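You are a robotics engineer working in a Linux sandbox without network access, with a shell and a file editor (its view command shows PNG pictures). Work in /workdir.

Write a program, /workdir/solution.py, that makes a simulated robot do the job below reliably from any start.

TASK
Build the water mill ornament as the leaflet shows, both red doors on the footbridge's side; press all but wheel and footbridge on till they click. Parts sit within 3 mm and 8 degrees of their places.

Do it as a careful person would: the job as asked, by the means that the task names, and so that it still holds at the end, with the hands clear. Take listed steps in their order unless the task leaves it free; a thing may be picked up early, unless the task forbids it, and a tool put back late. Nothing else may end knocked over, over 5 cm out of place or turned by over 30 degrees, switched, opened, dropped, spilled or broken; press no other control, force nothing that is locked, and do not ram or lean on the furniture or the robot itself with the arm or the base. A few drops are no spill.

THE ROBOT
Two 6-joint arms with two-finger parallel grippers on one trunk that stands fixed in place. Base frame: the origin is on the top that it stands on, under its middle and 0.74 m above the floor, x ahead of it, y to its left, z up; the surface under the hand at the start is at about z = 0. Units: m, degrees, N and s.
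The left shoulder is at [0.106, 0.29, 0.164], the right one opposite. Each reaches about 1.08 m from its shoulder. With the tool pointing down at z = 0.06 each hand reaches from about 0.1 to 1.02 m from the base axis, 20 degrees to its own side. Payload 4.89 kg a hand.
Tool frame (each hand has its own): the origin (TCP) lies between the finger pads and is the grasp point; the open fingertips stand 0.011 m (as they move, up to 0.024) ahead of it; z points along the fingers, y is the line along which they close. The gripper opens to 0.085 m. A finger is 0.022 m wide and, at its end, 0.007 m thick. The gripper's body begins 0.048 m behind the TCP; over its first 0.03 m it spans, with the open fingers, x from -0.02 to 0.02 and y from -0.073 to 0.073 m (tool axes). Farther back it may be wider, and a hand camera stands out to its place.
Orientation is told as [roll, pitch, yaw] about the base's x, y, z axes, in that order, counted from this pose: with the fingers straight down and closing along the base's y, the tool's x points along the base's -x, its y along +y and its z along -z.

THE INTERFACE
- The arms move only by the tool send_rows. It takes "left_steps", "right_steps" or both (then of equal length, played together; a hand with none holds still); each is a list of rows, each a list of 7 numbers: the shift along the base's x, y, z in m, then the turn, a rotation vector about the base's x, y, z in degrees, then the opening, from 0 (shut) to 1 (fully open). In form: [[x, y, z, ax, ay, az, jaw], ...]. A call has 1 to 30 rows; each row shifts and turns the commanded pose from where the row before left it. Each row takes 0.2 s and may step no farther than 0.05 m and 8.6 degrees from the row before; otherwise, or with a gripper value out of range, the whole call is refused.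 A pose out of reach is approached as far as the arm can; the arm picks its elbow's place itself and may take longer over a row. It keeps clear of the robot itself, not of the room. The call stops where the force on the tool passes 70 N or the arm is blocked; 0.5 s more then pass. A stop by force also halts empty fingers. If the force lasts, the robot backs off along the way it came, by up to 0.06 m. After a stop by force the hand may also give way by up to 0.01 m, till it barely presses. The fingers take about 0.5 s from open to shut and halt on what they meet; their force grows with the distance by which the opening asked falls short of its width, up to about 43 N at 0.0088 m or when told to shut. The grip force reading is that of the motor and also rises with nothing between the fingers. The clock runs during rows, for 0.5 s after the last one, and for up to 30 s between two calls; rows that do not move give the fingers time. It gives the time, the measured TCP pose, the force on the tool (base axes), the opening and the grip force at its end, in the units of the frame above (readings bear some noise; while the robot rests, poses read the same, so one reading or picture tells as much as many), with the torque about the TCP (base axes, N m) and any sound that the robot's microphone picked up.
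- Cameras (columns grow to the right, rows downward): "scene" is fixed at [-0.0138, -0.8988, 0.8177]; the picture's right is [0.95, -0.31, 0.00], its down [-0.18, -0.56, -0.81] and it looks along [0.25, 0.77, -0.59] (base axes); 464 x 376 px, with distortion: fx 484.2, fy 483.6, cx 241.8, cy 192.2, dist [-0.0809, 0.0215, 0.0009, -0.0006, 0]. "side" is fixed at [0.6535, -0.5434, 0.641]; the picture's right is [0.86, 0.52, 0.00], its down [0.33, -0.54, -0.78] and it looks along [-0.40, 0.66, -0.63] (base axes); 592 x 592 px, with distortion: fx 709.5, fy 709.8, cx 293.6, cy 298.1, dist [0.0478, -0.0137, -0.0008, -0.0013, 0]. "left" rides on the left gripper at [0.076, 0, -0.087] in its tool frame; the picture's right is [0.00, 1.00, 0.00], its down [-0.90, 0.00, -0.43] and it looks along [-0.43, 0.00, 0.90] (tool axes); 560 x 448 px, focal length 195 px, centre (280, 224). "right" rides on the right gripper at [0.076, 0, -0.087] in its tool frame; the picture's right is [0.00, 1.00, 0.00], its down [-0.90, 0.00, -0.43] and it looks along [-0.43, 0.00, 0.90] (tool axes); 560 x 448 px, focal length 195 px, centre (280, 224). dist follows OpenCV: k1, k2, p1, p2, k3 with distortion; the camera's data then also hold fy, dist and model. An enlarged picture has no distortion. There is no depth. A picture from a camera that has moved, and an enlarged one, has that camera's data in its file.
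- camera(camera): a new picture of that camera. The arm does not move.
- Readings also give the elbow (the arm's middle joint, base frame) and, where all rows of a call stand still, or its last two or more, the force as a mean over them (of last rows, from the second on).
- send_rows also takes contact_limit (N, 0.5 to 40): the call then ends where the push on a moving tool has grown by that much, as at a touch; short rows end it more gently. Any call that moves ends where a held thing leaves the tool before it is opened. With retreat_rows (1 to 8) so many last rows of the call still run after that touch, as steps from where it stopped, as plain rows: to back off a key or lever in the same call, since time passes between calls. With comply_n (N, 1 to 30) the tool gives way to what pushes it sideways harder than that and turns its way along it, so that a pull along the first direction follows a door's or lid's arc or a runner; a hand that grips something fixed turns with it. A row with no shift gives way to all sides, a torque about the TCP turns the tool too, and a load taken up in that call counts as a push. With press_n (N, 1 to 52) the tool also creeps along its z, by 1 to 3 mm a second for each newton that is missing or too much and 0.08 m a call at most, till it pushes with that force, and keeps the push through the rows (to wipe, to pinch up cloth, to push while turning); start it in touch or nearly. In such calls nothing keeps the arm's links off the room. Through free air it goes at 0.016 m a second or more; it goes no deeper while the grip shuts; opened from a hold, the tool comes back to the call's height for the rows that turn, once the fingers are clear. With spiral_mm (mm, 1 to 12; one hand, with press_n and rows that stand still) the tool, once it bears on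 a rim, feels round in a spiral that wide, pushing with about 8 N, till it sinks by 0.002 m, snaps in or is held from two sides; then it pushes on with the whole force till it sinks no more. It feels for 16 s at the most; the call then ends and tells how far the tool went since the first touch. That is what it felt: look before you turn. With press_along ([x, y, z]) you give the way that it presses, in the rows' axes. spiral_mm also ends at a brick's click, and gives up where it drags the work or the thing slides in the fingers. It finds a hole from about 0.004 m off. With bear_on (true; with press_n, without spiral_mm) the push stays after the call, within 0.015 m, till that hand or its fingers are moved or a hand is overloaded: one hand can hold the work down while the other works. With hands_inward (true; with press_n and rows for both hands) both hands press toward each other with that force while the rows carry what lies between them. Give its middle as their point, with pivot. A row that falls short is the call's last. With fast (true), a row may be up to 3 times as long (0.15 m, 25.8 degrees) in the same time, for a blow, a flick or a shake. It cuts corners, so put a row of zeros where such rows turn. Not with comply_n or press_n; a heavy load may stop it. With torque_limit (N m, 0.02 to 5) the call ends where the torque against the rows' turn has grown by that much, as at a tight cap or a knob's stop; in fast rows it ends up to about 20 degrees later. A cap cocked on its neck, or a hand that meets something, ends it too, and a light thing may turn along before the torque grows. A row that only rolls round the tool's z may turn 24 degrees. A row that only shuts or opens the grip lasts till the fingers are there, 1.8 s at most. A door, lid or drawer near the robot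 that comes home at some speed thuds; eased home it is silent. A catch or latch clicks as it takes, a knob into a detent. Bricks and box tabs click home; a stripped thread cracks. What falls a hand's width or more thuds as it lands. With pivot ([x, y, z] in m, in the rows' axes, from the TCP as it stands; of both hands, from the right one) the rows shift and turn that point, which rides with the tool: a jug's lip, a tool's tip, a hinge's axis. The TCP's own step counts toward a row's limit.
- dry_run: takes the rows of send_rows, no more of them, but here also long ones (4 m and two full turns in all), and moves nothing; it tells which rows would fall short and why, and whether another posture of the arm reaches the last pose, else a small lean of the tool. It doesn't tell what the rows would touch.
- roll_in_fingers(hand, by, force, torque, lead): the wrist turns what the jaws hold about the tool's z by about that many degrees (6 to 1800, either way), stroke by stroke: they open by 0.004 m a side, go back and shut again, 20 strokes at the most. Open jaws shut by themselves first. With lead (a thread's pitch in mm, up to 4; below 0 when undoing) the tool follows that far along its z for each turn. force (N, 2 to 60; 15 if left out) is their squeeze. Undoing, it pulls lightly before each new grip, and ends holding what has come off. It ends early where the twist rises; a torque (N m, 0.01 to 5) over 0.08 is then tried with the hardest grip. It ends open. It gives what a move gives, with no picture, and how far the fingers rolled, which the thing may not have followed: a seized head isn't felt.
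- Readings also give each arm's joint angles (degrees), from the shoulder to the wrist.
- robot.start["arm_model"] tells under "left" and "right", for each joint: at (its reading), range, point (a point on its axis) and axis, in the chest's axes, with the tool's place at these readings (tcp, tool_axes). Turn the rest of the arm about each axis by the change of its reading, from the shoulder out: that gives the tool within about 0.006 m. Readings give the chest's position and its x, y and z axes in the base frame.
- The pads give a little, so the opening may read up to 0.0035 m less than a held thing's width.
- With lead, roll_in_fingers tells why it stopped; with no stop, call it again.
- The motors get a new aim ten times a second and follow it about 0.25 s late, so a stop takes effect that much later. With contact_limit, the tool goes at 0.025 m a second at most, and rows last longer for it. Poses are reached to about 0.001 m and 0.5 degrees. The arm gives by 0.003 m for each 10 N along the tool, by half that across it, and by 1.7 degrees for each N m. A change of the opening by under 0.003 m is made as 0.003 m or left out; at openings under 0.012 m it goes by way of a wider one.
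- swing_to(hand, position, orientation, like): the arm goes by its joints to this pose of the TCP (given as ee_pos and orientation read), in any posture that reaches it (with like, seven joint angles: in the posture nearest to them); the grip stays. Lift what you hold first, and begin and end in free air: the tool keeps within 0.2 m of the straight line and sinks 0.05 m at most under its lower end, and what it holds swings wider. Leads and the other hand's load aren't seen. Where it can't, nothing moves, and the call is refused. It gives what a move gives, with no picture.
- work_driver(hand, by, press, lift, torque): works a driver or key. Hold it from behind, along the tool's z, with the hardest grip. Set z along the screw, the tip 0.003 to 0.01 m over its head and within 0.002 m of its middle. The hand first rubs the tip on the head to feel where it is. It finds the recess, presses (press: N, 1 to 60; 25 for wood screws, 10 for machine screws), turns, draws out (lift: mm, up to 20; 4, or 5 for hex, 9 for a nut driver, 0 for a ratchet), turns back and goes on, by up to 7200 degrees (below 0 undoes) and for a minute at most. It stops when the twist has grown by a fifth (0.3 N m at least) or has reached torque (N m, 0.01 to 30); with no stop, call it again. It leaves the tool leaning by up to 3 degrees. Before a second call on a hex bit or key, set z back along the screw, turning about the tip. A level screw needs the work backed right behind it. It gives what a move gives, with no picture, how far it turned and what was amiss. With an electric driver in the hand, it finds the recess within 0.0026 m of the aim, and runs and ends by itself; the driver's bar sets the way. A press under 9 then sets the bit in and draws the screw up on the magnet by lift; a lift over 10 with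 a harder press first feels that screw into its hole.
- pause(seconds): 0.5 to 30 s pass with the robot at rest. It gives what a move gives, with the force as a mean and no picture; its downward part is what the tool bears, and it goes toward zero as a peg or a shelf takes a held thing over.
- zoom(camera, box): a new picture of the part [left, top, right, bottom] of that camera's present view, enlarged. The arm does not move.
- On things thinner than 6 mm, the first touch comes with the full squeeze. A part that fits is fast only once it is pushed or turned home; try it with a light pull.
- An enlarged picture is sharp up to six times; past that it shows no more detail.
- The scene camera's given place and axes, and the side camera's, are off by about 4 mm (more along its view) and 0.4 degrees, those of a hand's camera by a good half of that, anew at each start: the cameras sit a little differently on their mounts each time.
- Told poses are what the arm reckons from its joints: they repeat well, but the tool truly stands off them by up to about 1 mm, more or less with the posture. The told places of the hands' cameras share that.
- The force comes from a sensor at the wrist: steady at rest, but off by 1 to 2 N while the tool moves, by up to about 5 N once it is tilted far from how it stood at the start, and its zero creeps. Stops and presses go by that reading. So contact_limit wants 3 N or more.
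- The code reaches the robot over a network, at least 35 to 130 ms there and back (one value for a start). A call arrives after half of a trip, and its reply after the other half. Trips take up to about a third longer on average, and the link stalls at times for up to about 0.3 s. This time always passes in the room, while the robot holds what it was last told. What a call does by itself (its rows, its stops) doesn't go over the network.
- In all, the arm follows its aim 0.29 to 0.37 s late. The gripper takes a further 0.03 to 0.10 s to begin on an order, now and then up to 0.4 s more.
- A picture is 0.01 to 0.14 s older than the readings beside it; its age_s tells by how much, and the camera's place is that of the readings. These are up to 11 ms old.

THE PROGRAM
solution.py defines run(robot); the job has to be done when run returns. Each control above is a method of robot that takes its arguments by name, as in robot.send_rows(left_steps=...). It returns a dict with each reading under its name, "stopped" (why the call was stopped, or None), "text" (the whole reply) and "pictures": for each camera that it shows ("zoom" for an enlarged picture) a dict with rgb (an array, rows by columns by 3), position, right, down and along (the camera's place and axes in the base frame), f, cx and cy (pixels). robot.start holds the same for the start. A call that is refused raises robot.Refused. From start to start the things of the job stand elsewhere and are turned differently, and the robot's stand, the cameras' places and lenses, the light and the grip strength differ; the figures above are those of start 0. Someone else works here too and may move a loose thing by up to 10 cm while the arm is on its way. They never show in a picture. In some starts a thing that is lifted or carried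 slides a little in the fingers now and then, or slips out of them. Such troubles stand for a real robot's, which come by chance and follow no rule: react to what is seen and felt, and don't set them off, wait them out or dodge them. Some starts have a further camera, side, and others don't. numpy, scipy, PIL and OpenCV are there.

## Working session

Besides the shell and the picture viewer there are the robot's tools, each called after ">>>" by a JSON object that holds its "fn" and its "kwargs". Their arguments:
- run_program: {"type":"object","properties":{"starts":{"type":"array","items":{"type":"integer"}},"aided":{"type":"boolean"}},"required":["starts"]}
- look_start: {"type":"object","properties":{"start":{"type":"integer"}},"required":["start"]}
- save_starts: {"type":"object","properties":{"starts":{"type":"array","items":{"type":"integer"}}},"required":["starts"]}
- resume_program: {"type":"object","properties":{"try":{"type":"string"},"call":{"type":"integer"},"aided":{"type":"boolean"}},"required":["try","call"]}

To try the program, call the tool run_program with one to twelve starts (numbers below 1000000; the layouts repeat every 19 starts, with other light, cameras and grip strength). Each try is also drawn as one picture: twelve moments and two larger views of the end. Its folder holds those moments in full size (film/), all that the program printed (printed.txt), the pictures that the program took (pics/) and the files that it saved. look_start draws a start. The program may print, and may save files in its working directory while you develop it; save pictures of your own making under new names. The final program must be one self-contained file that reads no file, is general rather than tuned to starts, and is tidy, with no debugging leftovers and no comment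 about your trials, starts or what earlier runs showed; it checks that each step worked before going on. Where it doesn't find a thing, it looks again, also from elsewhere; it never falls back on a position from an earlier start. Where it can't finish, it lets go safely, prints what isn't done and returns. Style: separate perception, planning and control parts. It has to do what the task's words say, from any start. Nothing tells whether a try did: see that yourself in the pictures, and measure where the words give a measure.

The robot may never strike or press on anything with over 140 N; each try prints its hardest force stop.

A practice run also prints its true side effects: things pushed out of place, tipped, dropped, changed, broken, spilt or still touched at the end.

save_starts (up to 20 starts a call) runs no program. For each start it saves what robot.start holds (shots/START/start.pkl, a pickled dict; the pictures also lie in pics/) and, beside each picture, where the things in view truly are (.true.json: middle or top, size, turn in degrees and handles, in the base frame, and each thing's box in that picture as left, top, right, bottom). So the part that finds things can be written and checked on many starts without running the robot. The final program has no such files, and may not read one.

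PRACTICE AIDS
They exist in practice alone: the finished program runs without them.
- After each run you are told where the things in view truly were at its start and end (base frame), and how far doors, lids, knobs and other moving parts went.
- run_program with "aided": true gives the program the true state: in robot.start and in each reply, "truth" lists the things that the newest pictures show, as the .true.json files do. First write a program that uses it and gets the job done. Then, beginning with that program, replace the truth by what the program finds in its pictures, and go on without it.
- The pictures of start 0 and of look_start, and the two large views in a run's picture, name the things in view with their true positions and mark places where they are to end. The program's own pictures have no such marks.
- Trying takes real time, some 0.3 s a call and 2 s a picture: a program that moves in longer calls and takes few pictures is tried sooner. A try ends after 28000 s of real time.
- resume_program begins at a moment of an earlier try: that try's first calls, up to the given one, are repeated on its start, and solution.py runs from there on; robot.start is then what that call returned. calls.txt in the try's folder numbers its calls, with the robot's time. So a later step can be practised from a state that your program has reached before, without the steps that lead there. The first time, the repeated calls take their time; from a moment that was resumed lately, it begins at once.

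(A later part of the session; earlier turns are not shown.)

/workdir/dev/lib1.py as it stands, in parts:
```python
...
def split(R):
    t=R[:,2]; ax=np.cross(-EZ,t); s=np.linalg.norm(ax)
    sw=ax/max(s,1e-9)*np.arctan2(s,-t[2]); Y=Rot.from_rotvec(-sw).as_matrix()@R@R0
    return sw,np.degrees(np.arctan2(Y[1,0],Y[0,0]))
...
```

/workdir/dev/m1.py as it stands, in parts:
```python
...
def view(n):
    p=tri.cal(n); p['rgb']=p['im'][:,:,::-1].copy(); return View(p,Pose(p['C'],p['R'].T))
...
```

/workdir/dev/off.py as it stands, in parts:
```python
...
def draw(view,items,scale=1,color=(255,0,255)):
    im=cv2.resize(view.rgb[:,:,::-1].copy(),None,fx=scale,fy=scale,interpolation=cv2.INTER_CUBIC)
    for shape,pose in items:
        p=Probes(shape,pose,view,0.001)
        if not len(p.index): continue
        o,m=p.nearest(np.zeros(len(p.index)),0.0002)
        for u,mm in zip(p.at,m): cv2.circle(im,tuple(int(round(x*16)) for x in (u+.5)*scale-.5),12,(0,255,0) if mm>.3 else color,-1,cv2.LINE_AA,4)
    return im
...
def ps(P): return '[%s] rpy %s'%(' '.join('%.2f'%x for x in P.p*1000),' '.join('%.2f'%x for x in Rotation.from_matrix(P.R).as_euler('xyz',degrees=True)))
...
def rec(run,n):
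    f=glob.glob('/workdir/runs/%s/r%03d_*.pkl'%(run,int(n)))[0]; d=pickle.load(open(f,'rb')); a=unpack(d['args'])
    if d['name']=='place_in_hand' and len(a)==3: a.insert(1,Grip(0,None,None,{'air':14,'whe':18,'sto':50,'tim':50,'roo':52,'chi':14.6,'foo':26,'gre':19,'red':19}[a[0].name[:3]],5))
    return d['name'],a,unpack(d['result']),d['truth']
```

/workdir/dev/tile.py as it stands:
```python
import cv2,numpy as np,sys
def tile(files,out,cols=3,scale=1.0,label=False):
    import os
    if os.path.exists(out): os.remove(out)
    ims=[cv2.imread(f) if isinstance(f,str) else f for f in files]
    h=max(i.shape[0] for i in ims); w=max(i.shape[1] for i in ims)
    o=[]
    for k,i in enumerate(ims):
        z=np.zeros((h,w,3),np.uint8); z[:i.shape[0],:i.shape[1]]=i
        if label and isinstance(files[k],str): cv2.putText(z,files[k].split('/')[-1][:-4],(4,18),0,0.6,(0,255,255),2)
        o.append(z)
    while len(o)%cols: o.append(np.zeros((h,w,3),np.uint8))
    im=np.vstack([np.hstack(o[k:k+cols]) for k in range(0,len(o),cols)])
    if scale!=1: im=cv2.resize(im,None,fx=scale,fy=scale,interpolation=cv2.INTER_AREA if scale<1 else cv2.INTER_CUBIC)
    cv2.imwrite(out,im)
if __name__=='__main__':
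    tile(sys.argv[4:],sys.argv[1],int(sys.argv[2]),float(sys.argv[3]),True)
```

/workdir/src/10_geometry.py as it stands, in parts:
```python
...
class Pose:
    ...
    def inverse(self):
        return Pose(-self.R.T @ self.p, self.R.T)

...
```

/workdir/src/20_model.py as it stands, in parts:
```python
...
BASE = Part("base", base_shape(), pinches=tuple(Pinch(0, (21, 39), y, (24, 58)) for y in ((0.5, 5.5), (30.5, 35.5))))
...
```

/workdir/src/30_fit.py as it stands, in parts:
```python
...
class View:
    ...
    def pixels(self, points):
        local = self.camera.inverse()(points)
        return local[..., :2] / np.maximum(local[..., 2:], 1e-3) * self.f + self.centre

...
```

```bash
cd /workdir; grep -v "revise  \|trim\|feel False" runs/040_start117/log.txt | cut -c1-180 | awk -F/ '($1>=575 && $1<=915)' | grep -v "identify base" | head -100; ls runs/040_start117/pics | wc -l
```

```text
575/1200 #83 identify green plant n2 [389.7 47.9 9.0|0.0 -0.0 4.7] sure=True d[-0.4 0.2 0.0|0.0 -0.0 4.7] sh0.25 ag0.67 T-err[ 0.2 -0.1  0. ] tilt0 yaw-2.0 1.0s
575/1200    plan 3.7s
575/1200 MOVE green plant left cost 6.2 lean 0/0 w19 gap5.0 tip [ 4. -0. 12.] to [187.3 64.5 26.8|0.0 -0.1 -65.7]
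581/1222 #84 pinpoint green plant d[0.4 0.0 -0.0|-0.0 0.0 0.0] sh0.52 ag0.74 T-err[ 0.5 -0.1  0. ] tilt0 yaw-2.0 0.1s
585/1231    shut 0.0187 41.7 F [ 0.6  0.5 -0.2]
591/1250 #85 place_in_hand green plant d[-1.4 4.7 -10.2|7.3 2.7 -0.2] sh0.07 ag-0.79 T-err[  0.9  -0.1 -10.5] tilt0 yaw-73.0 0.0s
592/1250 #86 pinpoint base d[0.2 0.1 0.0|0.0 0.0 0.3] sh0.34 ag0.42 T-err[4.4 0.8 0. ] tilt0 yaw-74.0 0.1s
599/1263    feel True off [ 0.95 -0.24  1.95] F [ 0.4  0.9 -0.2] 0.001
610/1291 #87 identify green plant n2 None sure=False None  T[0.234, 0.048, 0.035] 4.3s
610/1291 SETBACK the green plant is not as it seemed @ inspect < is_seated < build_in < take_step < build
615/1299 #89 revise green plant:[257.3 62.4 -26.7|11.3 13.0 -14.6] T-err[ 30.2   4.7 -24.6] tilt93 yaw93.0 9.5s
625/1326 #91 identify green plant n2 [255.0 29.5 -0.8|15.5 -35.9 -86.5] sure=True d[-2.3 -32.9 25.9|-37.2 -36.5 -66.4] sh0.24 ag0.77 T-err[ 9.3  2.4 -5.1] tilt93 yaw93.0 4.9s
625/1326 SETBACK no way to take the green plant @ make_room < next_move < g < <lambda> < make_move
640/1365 #95 identify green plant n2 [194.2 46.1 38.7|-98.3 -19.3 -84.5] sure=True d[-60.8 16.7 39.5|2.8 101.4 -51.4] sh0.28 ag0.88 T-err[-1.1 -0.5 -1.4] tilt93 yaw93.0 4.9s
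640/1365    plan 52.0s
640/1365 DRAG green plant left [210.1 58.7 70.8|-180.0 -35.0 -120.0] [21.21 21.22 -0.04]
641/1396    shut 0.0 34.4 F [ 0.4  0.8 -0.3]
644/1405 #96 pinpoint green plant d[0.6 0.1 -0.0|-0.0 -0.0 -0.9] sh0.35 ag0.93 T-err[-0.5 -1.  -1.4] tilt93 yaw93.0 0.1s
659/1431 #98 revise green plant:[253.1 67.0 -23.3|-13.9 -14.5 139.1] T-err[ 19.7   6.  -19.6] tilt98 yaw99.0 8.9s
665/1450 #99 identify green plant n2 [252.1 31.1 -1.9|14.9 -30.4 -96.1] sure=True d[-1.0 -35.9 21.5|-38.8 6.0 132.0] sh0.21 ag0.56 T-err[10.1  2.7 -2.1] tilt98 yaw99.0 4.3s
665/1450 SETBACK no way to take the green plant @ make_room < next_move < g < <lambda> < make_move
680/1489 #103 identify green plant n2 [196.5 41.9 38.7|-97.8 2.6 -81.0] sure=True d[-55.6 10.8 40.5|18.5 109.9 -17.4] sh0.36 ag0.92 T-err[ 0.7 -0.3  0.3] tilt98 yaw99.0 4.7s
680/1489    plan 23.4s
680/1489 DRAG green plant left [212.3 55.5 70.7|-180.0 -35.0 -120.0] [ 5.75 13.85 -0.03]
681/1518    shut 0.0 34.1 F [ 1.1  0.5 -0.4]
684/1527 #104 pinpoint green plant d[-0.0 0.1 0.0|-0.0 -0.0 -1.2] sh0.47 ag0.91 T-err[ 0.8 -1.   0.3] tilt98 yaw99.0 0.1s
688/1537    feel True off [0.55 0.41 2.5 ] F [0.1 0.9 0.5] 0.001
696/1548 #106 revise green plant:[254.7 66.4 -22.9|-15.6 5.3 -135.0] T-err[ 25.2   8.2 -18.6] tilt99 yaw100.0 9.0s
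702/1569 #107 identify green plant n2 None sure=False None  T[0.234, 0.048, 0.033] 4.3s
702/1569 SETBACK the green plant is not as it seemed @ inspect < is_seated < build_in < take_step < build
707/1576 #109 revise green plant:None T[0.234, 0.048, 0.033] 9.6s
712/1589 #111 revise green plant:[197.5 41.8 40.3|96.4 33.1 103.6] T-err[1.6 1.  3.4] tilt99 yaw100.0 9.8s
720/1612 #113 identify green plant n2 [196.8 41.6 38.8|97.9 9.4 102.1] sure=True d[-0.7 -0.2 -1.6|22.8 6.7 -2.1] sh0.30 ag0.91 T-err[0.6 1.3 0.4] tilt99 yaw100.0 5.4s
720/1612    plan 21.8s
720/1612 DRAG green plant left [212.5 55.3 70.7|-180.0 -35.0 -120.0] [ 5.75 13.85 -0.04]
721/1640    shut 0.0 33.3 F [ 1.  -0.5  0. ]
724/1650 #114 pinpoint green plant d[0.3 -0.4 0.0|-0.0 0.0 -0.9] sh0.48 ag0.94 T-err[1.1 0.3 0.4] tilt99 yaw100.0 0.1s
728/1659    feel True off [0.56 0.61 2.37] F [0.  1.3 0.3] 0.001
736/1671 #116 revise green plant:[258.4 69.0 -29.1|-13.9 -8.1 125.5] T-err[ 19.5  10.5 -24.5] tilt99 yaw102.0 8.5s
742/1690 #117 identify green plant n2 [196.4 40.6 38.2|97.2 1.8 100.9] sure=True d[-61.9 -28.4 67.3|-49.9 99.6 -10.2] sh0.47 ag0.91 T-err[ 0.3 -0.8  0.3] tilt99 yaw102.0 4.3s
742/1690    plan 20.2s
742/1690 DRAG green plant left [212.2 54.4 70.3|-180.0 -35.0 -120.0] [ 5.75 13.86 -0.04]
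743/1716    shut 0.0 33.7 F [ 0.4 -0.3 -0.1]
746/1726 #118 pinpoint green plant d[0.7 0.3 0.0|-0.0 0.0 0.3] sh0.43 ag0.94 T-err[ 1.  -0.2  0.3] tilt99 yaw102.0 0.1s
750/1735    feel True off [0.62 0.13 3.26] F [0.  0.9 0. ] 0.001
758/1747 #120 revise green plant:[253.0 67.4 -17.2|8.5 -14.3 86.7] T-err[ 24.3   9.  -12.8] tilt99 yaw103.0 8.9s
764/1766 #121 identify green plant n2 [253.5 33.8 -9.6|6.3 30.6 128.7] sure=True d[0.5 -33.6 7.6|-43.1 -16.2 40.1] sh0.20 ag0.67 T-err[10.2  3.2 -9.5] tilt99 yaw103.0 4.4s
764/1766 SETBACK no way to take the green plant @ make_room < next_move < g < <lambda> < make_move
779/1799 #125 identify green plant n2 [196.7 40.6 38.7|97.9 5.5 103.5] sure=True d[-56.8 6.8 48.3|-21.6 89.7 -48.2] sh0.48 ag0.89 T-err[0.3 0.5 0.3] tilt99 yaw103.0 4.0s
779/1799    plan 19.7s
779/1799 DRAG green plant left [212.4 54.6 70.8|-180.0 -35.0 -120.0] [ 5.74 13.86 -0.05]
780/1824    shut 0.0 33.9 F [ 0.7 -0.3 -0.8]
783/1834 #126 pinpoint green plant d[0.5 -0.2 0.0|-0.0 0.0 -0.3] sh0.46 ag0.94 T-err[0.9 0.1 0.3] tilt99 yaw103.0 0.1s
787/1843    feel True off [0.27 1.08 2.52] F [0.6 0.3 0.2] 0.001
795/1854 #128 revise green plant:[255.2 66.2 -13.7|17.9 7.3 -54.5] T-err[14.4  6.  -9.9] tilt99 yaw103.0 8.8s
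801/1874 #129 identify green plant n2 [196.5 40.7 38.7|97.9 3.4 102.9] sure=True d[-58.7 -25.5 52.4|94.7 38.0 117.8] sh0.56 ag0.91 T-err[0.1 0.4 0.3] tilt99 yaw103.0 4.9s
801/1874    plan 22.3s
801/1874 DRAG green plant left [212.2 54.7 70.8|-180.0 -35.0 -120.0] [ 5.75 13.86 -0.06]
802/1902    shut 0.0 33.6 F [ 1.  -0.1 -0.2]
806/1912 #130 pinpoint green plant d[0.5 -0.3 0.0|-0.0 0.0 -0.2] sh0.46 ag0.94 T-err[0.7 0.  0.3] tilt99 yaw103.0 0.1s
810/1922    feel True off [0.6  0.9  2.69] F [-0.1  0.5  0.2] 0.001
818/1934 #132 revise green plant:[255.5 70.2 -21.0|-14.2 16.1 -130.2] T-err[ 21.7   6.7 -17.8] tilt99 yaw103.0 9.4s
824/1954 #133 identify green plant n2 [196.9 40.5 38.6|99.3 1.4 102.1] sure=True d[-58.6 -29.8 59.6|-131.0 44.9 -90.8] sh0.59 ag0.94 T-err[ 0.4 -0.2 -0.8] tilt99 yaw103.0 5.5s
824/1954    plan 51.1s
824/1954 DRAG green plant left [212.6 54.4 70.7|-180.0 -35.0 -120.0] [21.24 21.18 -0.12]
825/1985    shut 0.0 34.6 F [ 0.5 -0.3 -0.3]
828/1996 #134 pinpoint green plant d[-0.1 -0.2 0.0|0.0 -0.0 0.1] sh0.45 ag0.94 T-err[ 0.3 -0.3 -0.8] tilt99 yaw103.0 0.1s
833/2007    feel True off [0.93 0.79 2.93] F [0.  0.4 0.4] 0.001
841/2020 #136 revise green plant:[256.5 67.3 -21.9|-16.6 -3.9 143.6] T-err[ 17.5   8.1 -17.6] tilt99 yaw102.0 9.5s
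847/2040 #137 identify green plant n2 [196.5 40.5 38.7|-97.9 -2.5 -77.2] sure=True d[-60.1 -26.8 60.6|83.5 53.1 106.4] sh0.45 ag0.91 T-err[ 0.3 -0.7  0.3] tilt99 yaw102.0 4.2s
847/2040    plan 21.4s
847/2040 DRAG green plant left [212.2 54.5 70.7|-180.0 -35.0 -120.0] [ 5.76 13.85 -0.06]
848/2067    shut 0.0 33.8 F [ 1.2 -0.3 -0.2]
851/2077 #138 pinpoint green plant d[0.7 0.1 0.0|-0.0 0.0 -0.9] sh0.45 ag0.91 T-err[ 1.1 -1.2  0.3] tilt99 yaw102.0 0.1s
855/2086    feel True off [0.03 0.89 2.92] F [ 0.5  0.1 -0.3] 0.001
863/2098 #140 revise green plant:[252.3 68.7 -35.5|-14.9 2.8 161.5] T-err[ 12.9  11.9 -30.8] tilt99 yaw102.0 9.9s
869/2121 #141 identify green plant n2 [196.7 40.5 38.7|-97.9 -5.4 -76.3] sure=True d[-55.6 -28.2 74.1|66.2 71.6 94.9] sh0.30 ag0.90 T-err[0.5 0.7 0.4] tilt99 yaw102.0 4.7s
869/2121    plan 22.5s
869/2121 DRAG green plant left [212.4 54.6 70.8|-180.0 -35.0 -120.0] [ 5.75 13.86 -0.05]
870/2149    shut 0.0 33.9 F [ 1.5 -0.5 -0.3]
873/2159 #142 pinpoint green plant d[0.3 -0.0 0.0|-0.0 -0.0 -1.3] sh0.43 ag0.93 T-err[ 1.  -0.2  0.4] tilt99 yaw102.0 0.1s
877/2168    feel True off [-0.19  0.79  2.93] F [ 0.6  1.1 -0.1] 0.001
885/2180 #144 revise green plant:[257.7 70.7 -31.2|-16.0 0.5 167.9] T-err[ 20.6  11.4 -26.7] tilt99 yaw103.0 9.1s
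891/2202 #145 identify green plant n2 [196.1 40.7 39.9|98.7 1.1 101.6] sure=True d[-61.5 -30.0 71.1|-84.5 84.6 -43.3] sh0.51 ag0.93 T-err[-0.2 -0.2  1. ] tilt99 yaw103.0 4.6s
891/2202    plan 47.8s
891/2202 DRAG green plant left [211.9 54.5 72.1|-180.0 -35.0 -120.0] [21.22 21.21 -0.11]
892/2233    shut 0.0 33.4 F [ 1.  -1.   0.6]
895/2243 #146 pinpoint green plant d[0.9 -0.1 -0.0|0.0 -0.0 0.2] sh0.48 ag0.94 T-err[ 0.7 -0.2  1. ] tilt99 yaw103.0 0.1s
907/2266 #148 revise green plant:[256.2 63.5 -19.3|-13.9 -6.4 127.1] T-err[ 17.    5.8 -14.7] tilt99 yaw103.0 8.9s
913/2285 #149 identify green plant n2 None sure=False None  T[0.234, 0.049, 0.033] 3.5s
913/2285 SETBACK the green plant is not as it seemed @ inspect < is_seated < build_in < take_step < build
830
```

```bash
cd /workdir; grep -c DRAG runs/*/log.txt | grep -v ":0"; grep -h "no way to take" runs/0[23]*/log.txt | cut -c1-100 | head; cd dev; cat > q19.py <<'E'
from off import *
name,(part,views,scene),r,t=rec('040_start117',133)
ims=[draw(v,[(part.shape,r[0])]) for v in views[:2]]
name,(scene2,view,parts),_,t=rec('040_start117',132)
c=view.pixels(np.array([0.23,0.03,0.03])).astype(int)
ims.append(cv2.resize(view.rgb[max(c[1]-150,0):c[1]+150,c[0]-187:c[0]+188,::-1],(560,448)))
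cv2.imwrite('/tmp/a.png',np.hstack(ims))
print(ps(scene.poses[BASE].inverse()@r[0]), ps(scene.poses[BASE]))
E
OMP_NUM_THREADS=1 timeout 100 python3 q19.py
```

```text
runs/040_start117/log.txt:21
485/1044 SETBACK no way to take the green plant @ next_move < g < <lambda> < make_move < build_in
500/1080 SETBACK no way to take the green plant @ next_move < g < <lambda> < make_move < build_in
515/1112 SETBACK no way to take the green plant @ next_move < g < <lambda> < make_move < build_in
530/1145 SETBACK no way to take the green plant @ next_move < g < <lambda> < make_move < build_in
545/1176 SETBACK no way to take the green plant @ next_move < g < <lambda> < make_move < build_in
560/1208 SETBACK no way to take the green plant @ next_move < g < <lambda> < make_move < build_in
575/1244 SETBACK no way to take the green plant @ next_move < g < <lambda> < make_move < build_in
590/1274 SETBACK no way to take the green plant @ next_move < g < <lambda> < make_move < build_in
605/1307 SETBACK no way to take the green plant @ next_move < g < <lambda> < make_move < build_in
485/1050 SETBACK no way to take the footbridge @ next_move < g < <lambda> < make_move < build_in
[-76.24 4.25 29.57] rpy 99.33 1.37 176.29 [213.54 -34.06 9.00] rpy 0.00 0.00 -74.20
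```

View /tmp/a.png

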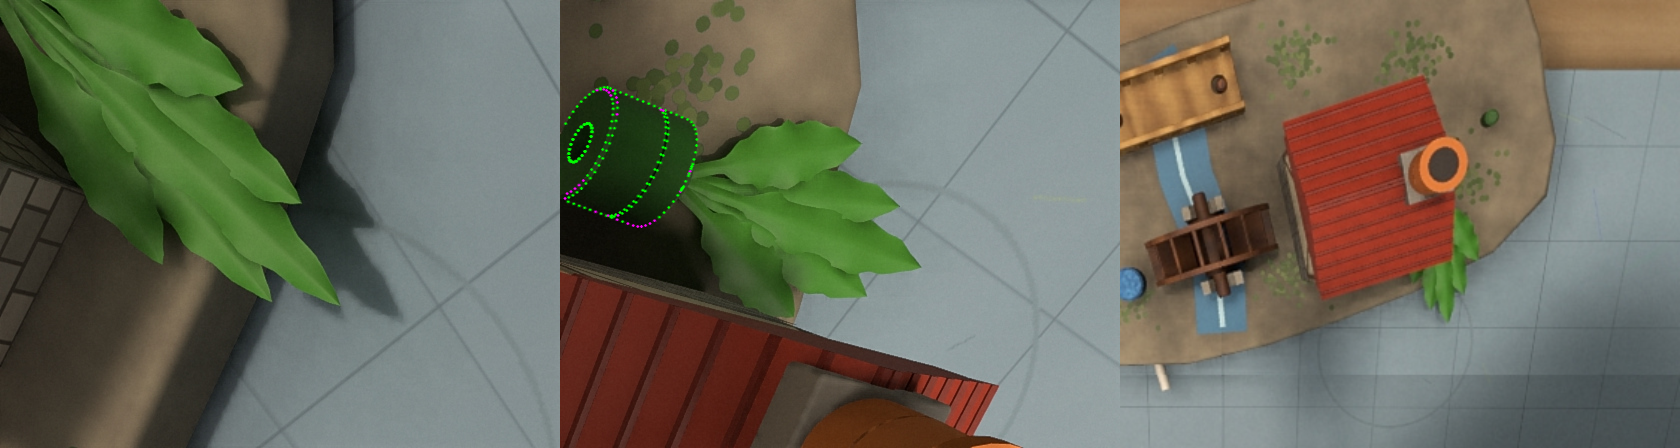

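```bash
cd /workdir; cat dev/x3.py | head -60; sed -n '828,836p' runs/040_start117/calls.txt | cut -c1-200; cat src/50_kin* | head -80
```

```text
import numpy as np
C=1
def show(tag,r,h):
    t=[(x['centre'][2]) for x in r.get('truth',[]) if any(k in x['name'] for k in('storey','roof','pot')) and x['centre'][2]>0.045]
    s=[l[7:] for l in r['text'].split('\n') if l.startswith('heard')]
    print(tag,np.round(np.array(r[h+'_ee_pos'])*1000,1),'F',r[h+'_contact_force'],r[h+'_finger_force'],s,t[-1:]); return s
def run(robot):
    h=min(('left','right'),key=lambda h:robot.start[h+'_ee_pos'][2])
    rows=lambda n,j,dz=0:{h+'_steps':[[0,0,dz,0,0,0,j]]*n}
    r=robot.start; show('start',r,h)
    if r[h+'_ee_pos'][2]>0.169:
        for f in (5,6,6,7,7):
            r=robot.send_rows(**rows(4,0),press_n=f,press_along=[0,0,-1],comply_n=C); show('press%d'%f,r,h)
            if r[h+'_ee_pos'][2]<0.169: break
        r=robot.send_rows(**rows(4,0),press_n=2,press_along=[0,0,-1],comply_n=1); show('relax',r,h)
    w=r[h+'_opening']*1000
    for o in (w-5.6,w-2.5,w+0.6,w+10):
        r=robot.send_rows(**rows(3,o/85.3)); show('open%d'%o,r,h)
    r=robot.send_rows(**rows(5,25/85.3,0.005)); r=robot.send_rows(**rows(3,0))
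    r=robot.send_rows(**rows(12,0,-0.001),contact_limit=4); show('touch',r,h)
    for f in (8,12,16,21,27,35):
        r=robot.send_rows(**rows(4,0),press_n=f,press_along=[0,0,-1],comply_n=C)
        if show('press%d'%f,r,h): break
    r=robot.send_rows(**rows(4,0),press_n=3,press_along=[0,0,-1],comply_n=1); show('relax',r,h)
    r=robot.send_rows(**rows(5,0,0.005)); show('up',r,h)
828 1996.6 s zoom
829 1997.9 s send_rows
830 2002.2 s send_rows
831 2004.6 s send_rows
832 2005.9 s send_rows
833 2007.2 s send_rows
834 2008.4 s send_rows
835 2011.3 s send_rows
836 2015.9 s send_rows
# ---------------------------------------------------------------------------
# Planning: the arm's kinematics
# ---------------------------------------------------------------------------

DOWN = np.diag([-1.0, 1.0, -1.0])
CAMERA_AXES = turn(EY, -25.5) @ turn(EZ, 90)
ARM_FOOT = np.array([0.06, -0.42, 0.164])
UPPER_ARM, FOREARM, SIDEWAYS, WRIST, HAND = 0.425, 0.392, 0.134, 0.100, 0.242


def tool_turn(yaw, pitch=0.0):
    """The tool's axes; a positive pitch leans its back away from its camera."""
    return turn(EZ, yaw) @ turn(EY, pitch) @ DOWN


def solve_arm(hand, tool):
    """Joint angles (elbow up) and the arm's bends from the table to the wrist, or None out of reach."""
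    mirror = np.array([1.0, -1.0 if hand == "left" else 1.0, 1.0])
    along, across = tool.R[:, 2] * mirror, tool.R[:, 0] * mirror
    wrist = tool.p * mirror - HAND * along - ARM_FOOT
    radius = np.hypot(wrist[0], wrist[1])
    if radius < SIDEWAYS + 0.03:
        return None
    pan = np.arctan2(wrist[1], wrist[0]) - np.arcsin(SIDEWAYS / radius)
    out, side = np.array([np.cos(pan), np.sin(pan), 0]), np.array([-np.sin(pan), np.cos(pan), 0])
    dip = np.arctan2(-along @ out, -along[2])
    link = np.cos(dip) * out - np.sin(dip) * EZ
    knuckle = wrist - WRIST * link
    bend = ((knuckle @ out) ** 2 + knuckle[2] ** 2 - UPPER_ARM ** 2 - FOREARM ** 2) / (2 * UPPER_ARM * FOREARM)
    if not -0.95 < bend < 0.99:
        return None
    elbow = np.arccos(bend)
    lift = np.arctan2(knuckle @ out, knuckle[2]) - np.arctan2(FOREARM * np.sin(elbow), UPPER_ARM + FOREARM * bend)
    roll = np.arctan2(-link @ (tool.R[:, 1] * -mirror * mirror[1]), -link @ across)
    angles = np.degrees([pan, lift, elbow, lift + elbow - dip, np.arccos(along @ side), roll])
    joint = UPPER_ARM * (np.sin(lift) * out + np.cos(lift) * EZ)
    bends = [-ARM_FOOT * EZ, 0 * side, 0.138 * side, joint + 0.138 * side, joint, knuckle - 0.127 * side, knuckle, wrist]
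    return angles, (bends + ARM_FOOT) * mirror


def elbow_room(tool, bends):
    """The room to spare before the hand or the wrist would meet their own arm, or the elbow the trunk."""
    fingers, wrist = tool(hand_shape(85).skin[::8]), chain([*bends[5:], tool.backed(0.2).p])
    upper_arm, forearm = chain(bends[:4]), chain(bends[4:6], 0.015)
    return min(cdist(fingers, upper_arm).min() - 0.1, cdist(wrist, upper_arm).min() - 0.17,
               cdist(fingers, forearm).min() - 0.065, TRUNK.distances(chain(bends[2:5])).min() - 0.07)


def lean_and_yaw(R):
    lean = swing(-EZ, R[:, 2])
    return Rotation.from_matrix(lean).as_rotvec(), heading((lean.T @ R @ DOWN)[:, 0])


def straight_path(hand, start, goal, step, turn_step):
    """Poses from start to goal, turning the way round that the wrist's roll allows; None if there is none."""
    (lean0, yaw0), (lean1, yaw1) = lean_and_yaw(start.R), lean_and_yaw(goal.R)
    short = (yaw1 - yaw0 + 180) % 360 - 180
    for sweep in sorted((short, short - 360, short + 360), key=abs):
        degrees = abs(sweep) + np.degrees(np.linalg.norm(lean1 - lean0))
        count = int(np.ceil(max(1, np.linalg.norm(goal.p - start.p) / step, degrees / turn_step)))
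        path = [Pose(start.p + (goal.p - start.p) * t,
                     Rotation.from_rotvec(lean0 + (lean1 - lean0) * t).as_matrix() @ tool_turn(yaw0 + sweep * t))
                for t in np.linspace(0, 1, count + 1)]
        arms = [solve_arm(hand, pose) for pose in path]
        if None not in arms:
            rolls = np.array([angles[5] for angles, _ in arms])
            if np.abs(np.diff(rolls)).max() < 90 and np.abs(rolls).max() < 174.5:
                return path
    return None


def path_through(hand, poses, step=0.04, turn_step=7.5):
    legs = [straight_path(hand, a, b, step, turn_step) for a, b in zip(poses, poses[1:])]
    return None if None in legs else poses[:1] + [pose for leg in legs for pose in leg[1:]]
```

```bash
cd /workdir; cat > dev/x4.py <<'E'
import numpy as np
def show(tag,robot,r,h):
    c=robot.camera(camera='scene')
    t=[(x['centre'],x['yaw'],x['tilt']) for x in c.get('truth',[]) if 'green' in x['name']]
    if not t:
        c=robot.camera(camera=h); t=[(x['centre'],x['yaw'],x['tilt']) for x in c.get('truth',[]) if 'green' in x['name']]
    print(tag,np.round(np.array(r[h+'_ee_pos'])*1000,1),'F',r[h+'_contact_force'],r.get('stopped'),[l for l in r['text'].split('\n') if l.startswith('heard')],t)
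def run(robot):
    h='left'
    rows=lambda n,d:{h+'_steps':[[d[0],d[1],d[2],0,0,0,0]]*n}
    show('start',robot,robot.start,h)
    P=dict(press_n=4,press_along=[0,0,-1])
    r=robot.send_rows(**rows(3,(0,0,0)),**P); show('press',robot,r,h)
    r=robot.send_rows(**rows(4,(-0.00196,-0.0004,0)),**P); show('along',robot,r,h)
    r=robot.send_rows(**rows(4,(-0.0004,0.00196,0)),**P); show('across',robot,r,h)
    r=robot.send_rows(**rows(4,(-0.0004,0.00196,0)),**P); show('across',robot,r,h)
    r=robot.send_rows(**rows(4,(-0.0004,0.00196,0)),**P); show('across',robot,r,h)
    r=robot.send_rows(**rows(4,(0,0.003,0.006))); show('up',robot,r,h)
E
cp dev/x4.py solution.py
```

```text
(no output)
```

>>> {"fn": "resume_program", "kwargs": {"try": "040_start117", "call": 833, "aided": true}}

```text
start 117: the program ran to its end; ended at 2017 s after 13 calls; force stops 0; side effects: none; picture: runs/041_start117/film.png
truly, at the start (base frame, m): ornament rock base middle [0.202, -0.015, 0.038], turned -4.0 degrees; mill wheel middle [0.24, -0.253, 0.047], turned -90.0 degrees; footbridge middle [0.38, -0.268, 0.019], turned -154.0 degrees; air stone middle [0.351, -0.154, 0.016], turned 93.0 degrees; stone mill storey middle [0.167, 0.148, 0.032], turned -69.0 degrees; timbered mill storey middle [0.348, 0.139, 0.029], turned 60.0 degrees; mill roof middle [0.386, 0.044, 0.03], turned 8.0 degrees; chimney pot middle [0.431, 0.15, 0.016], turned -178.0 degrees; green plastic plant middle [0.455, 0.041, 0.012], turned 124.0 degrees; red plastic plant middle [0.391, -0.091, 0.015], turned 12.0 degrees; water mill leaflet middle [0.588, -0.085, 0.133], turned -90.0 degrees; orange towel middle [0.389, 0.419, 0.022], its own corners [[0.479, 0.431, 0.003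], [0.396, 0.52, 0.003], [0.304, 0.53, 0.022], [0.308, 0.291, 0.005]], 30% lying open; blue project board middle [0.31, -0.053, 0.005], turned -90.0 degrees
truly, at the end (base frame, m): ornament rock base middle [0.211, -0.033, 0.038], turned -74.0 degrees; mill wheel middle [0.238, -0.058, 0.061], turned -74.0 degrees; footbridge middle [0.181, -0.078, 0.037], turned -74.0 degrees; air stone middle [0.254, -0.097, 0.038], turned 47.0 degrees; stone mill storey middle [0.221, 0.002, 0.05], turned -74.0 degrees; timbered mill storey middle [0.221, 0.002, 0.087], turned -75.0 degrees; mill roof middle [0.221, 0.002, 0.122], turned -74.0 degrees; chimney pot middle [0.217, 0.017, 0.147], turned 86.0 degrees; green plastic plant middle [0.232, 0.052, 0.033], turned 112.0 degrees; red plastic plant middle [0.391, -0.091, 0.015], turned 12.0 degrees; blue project board middle [0.31, -0.053, 0.005], turned -90.0 degrees; wooden wheel rest middle [0.24, -0.253, 0.031], turned -90.0 degrees; orange towel middle [0.389, 0.419, 0.022], its own corners [[0.479, 0.431, 0.003], [0.396, 0.52, 0.003], [0.304, 0.53, 0.022], [0.308, 0.291, 0.005]], 30% lying open; water mill leaflet middle [0.588, -0.085, 0.133], turned -90.0 degrees
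start [213.2  55.2  69.7] F [0.0, 0.4, 0.4] stopped in row 3 (left hand): the force on the tool changed by as much as was asked; the commanded pose now lies on the row's line, as far along as the tool got [] [([0.234, 0.048, 0.033], 102.0, 99)]
press [212.9  55.8  69.3] F [0.4, 1.8, 3.1] None [] [([0.234, 0.049, 0.034], 102.0, 97)]
along [207.2  54.4  69.9] F [3.7, 4.0, 5.5] None [] [([0.231, 0.05, 0.036], 106.0, 90)]
across [203.   61.6  67.8] F [0.5, 0.4, -0.3] None [] [([0.232, 0.052, 0.033], 112.0, 99)]
across [201.   69.6  62.5] F [0.7, 0.4, -0.5] None [] [([0.232, 0.052, 0.033], 112.0, 99)]
across [199.8  77.6  58. ] F [0.3, 0.3, -0.4] None [] [([0.232, 0.052, 0.033], 112.0, 99)]
up [199.6  89.6  81.6] F [0.5, 0.0, -0.6] None [] [([0.232, 0.052, 0.033], 112.0, 99)]
```

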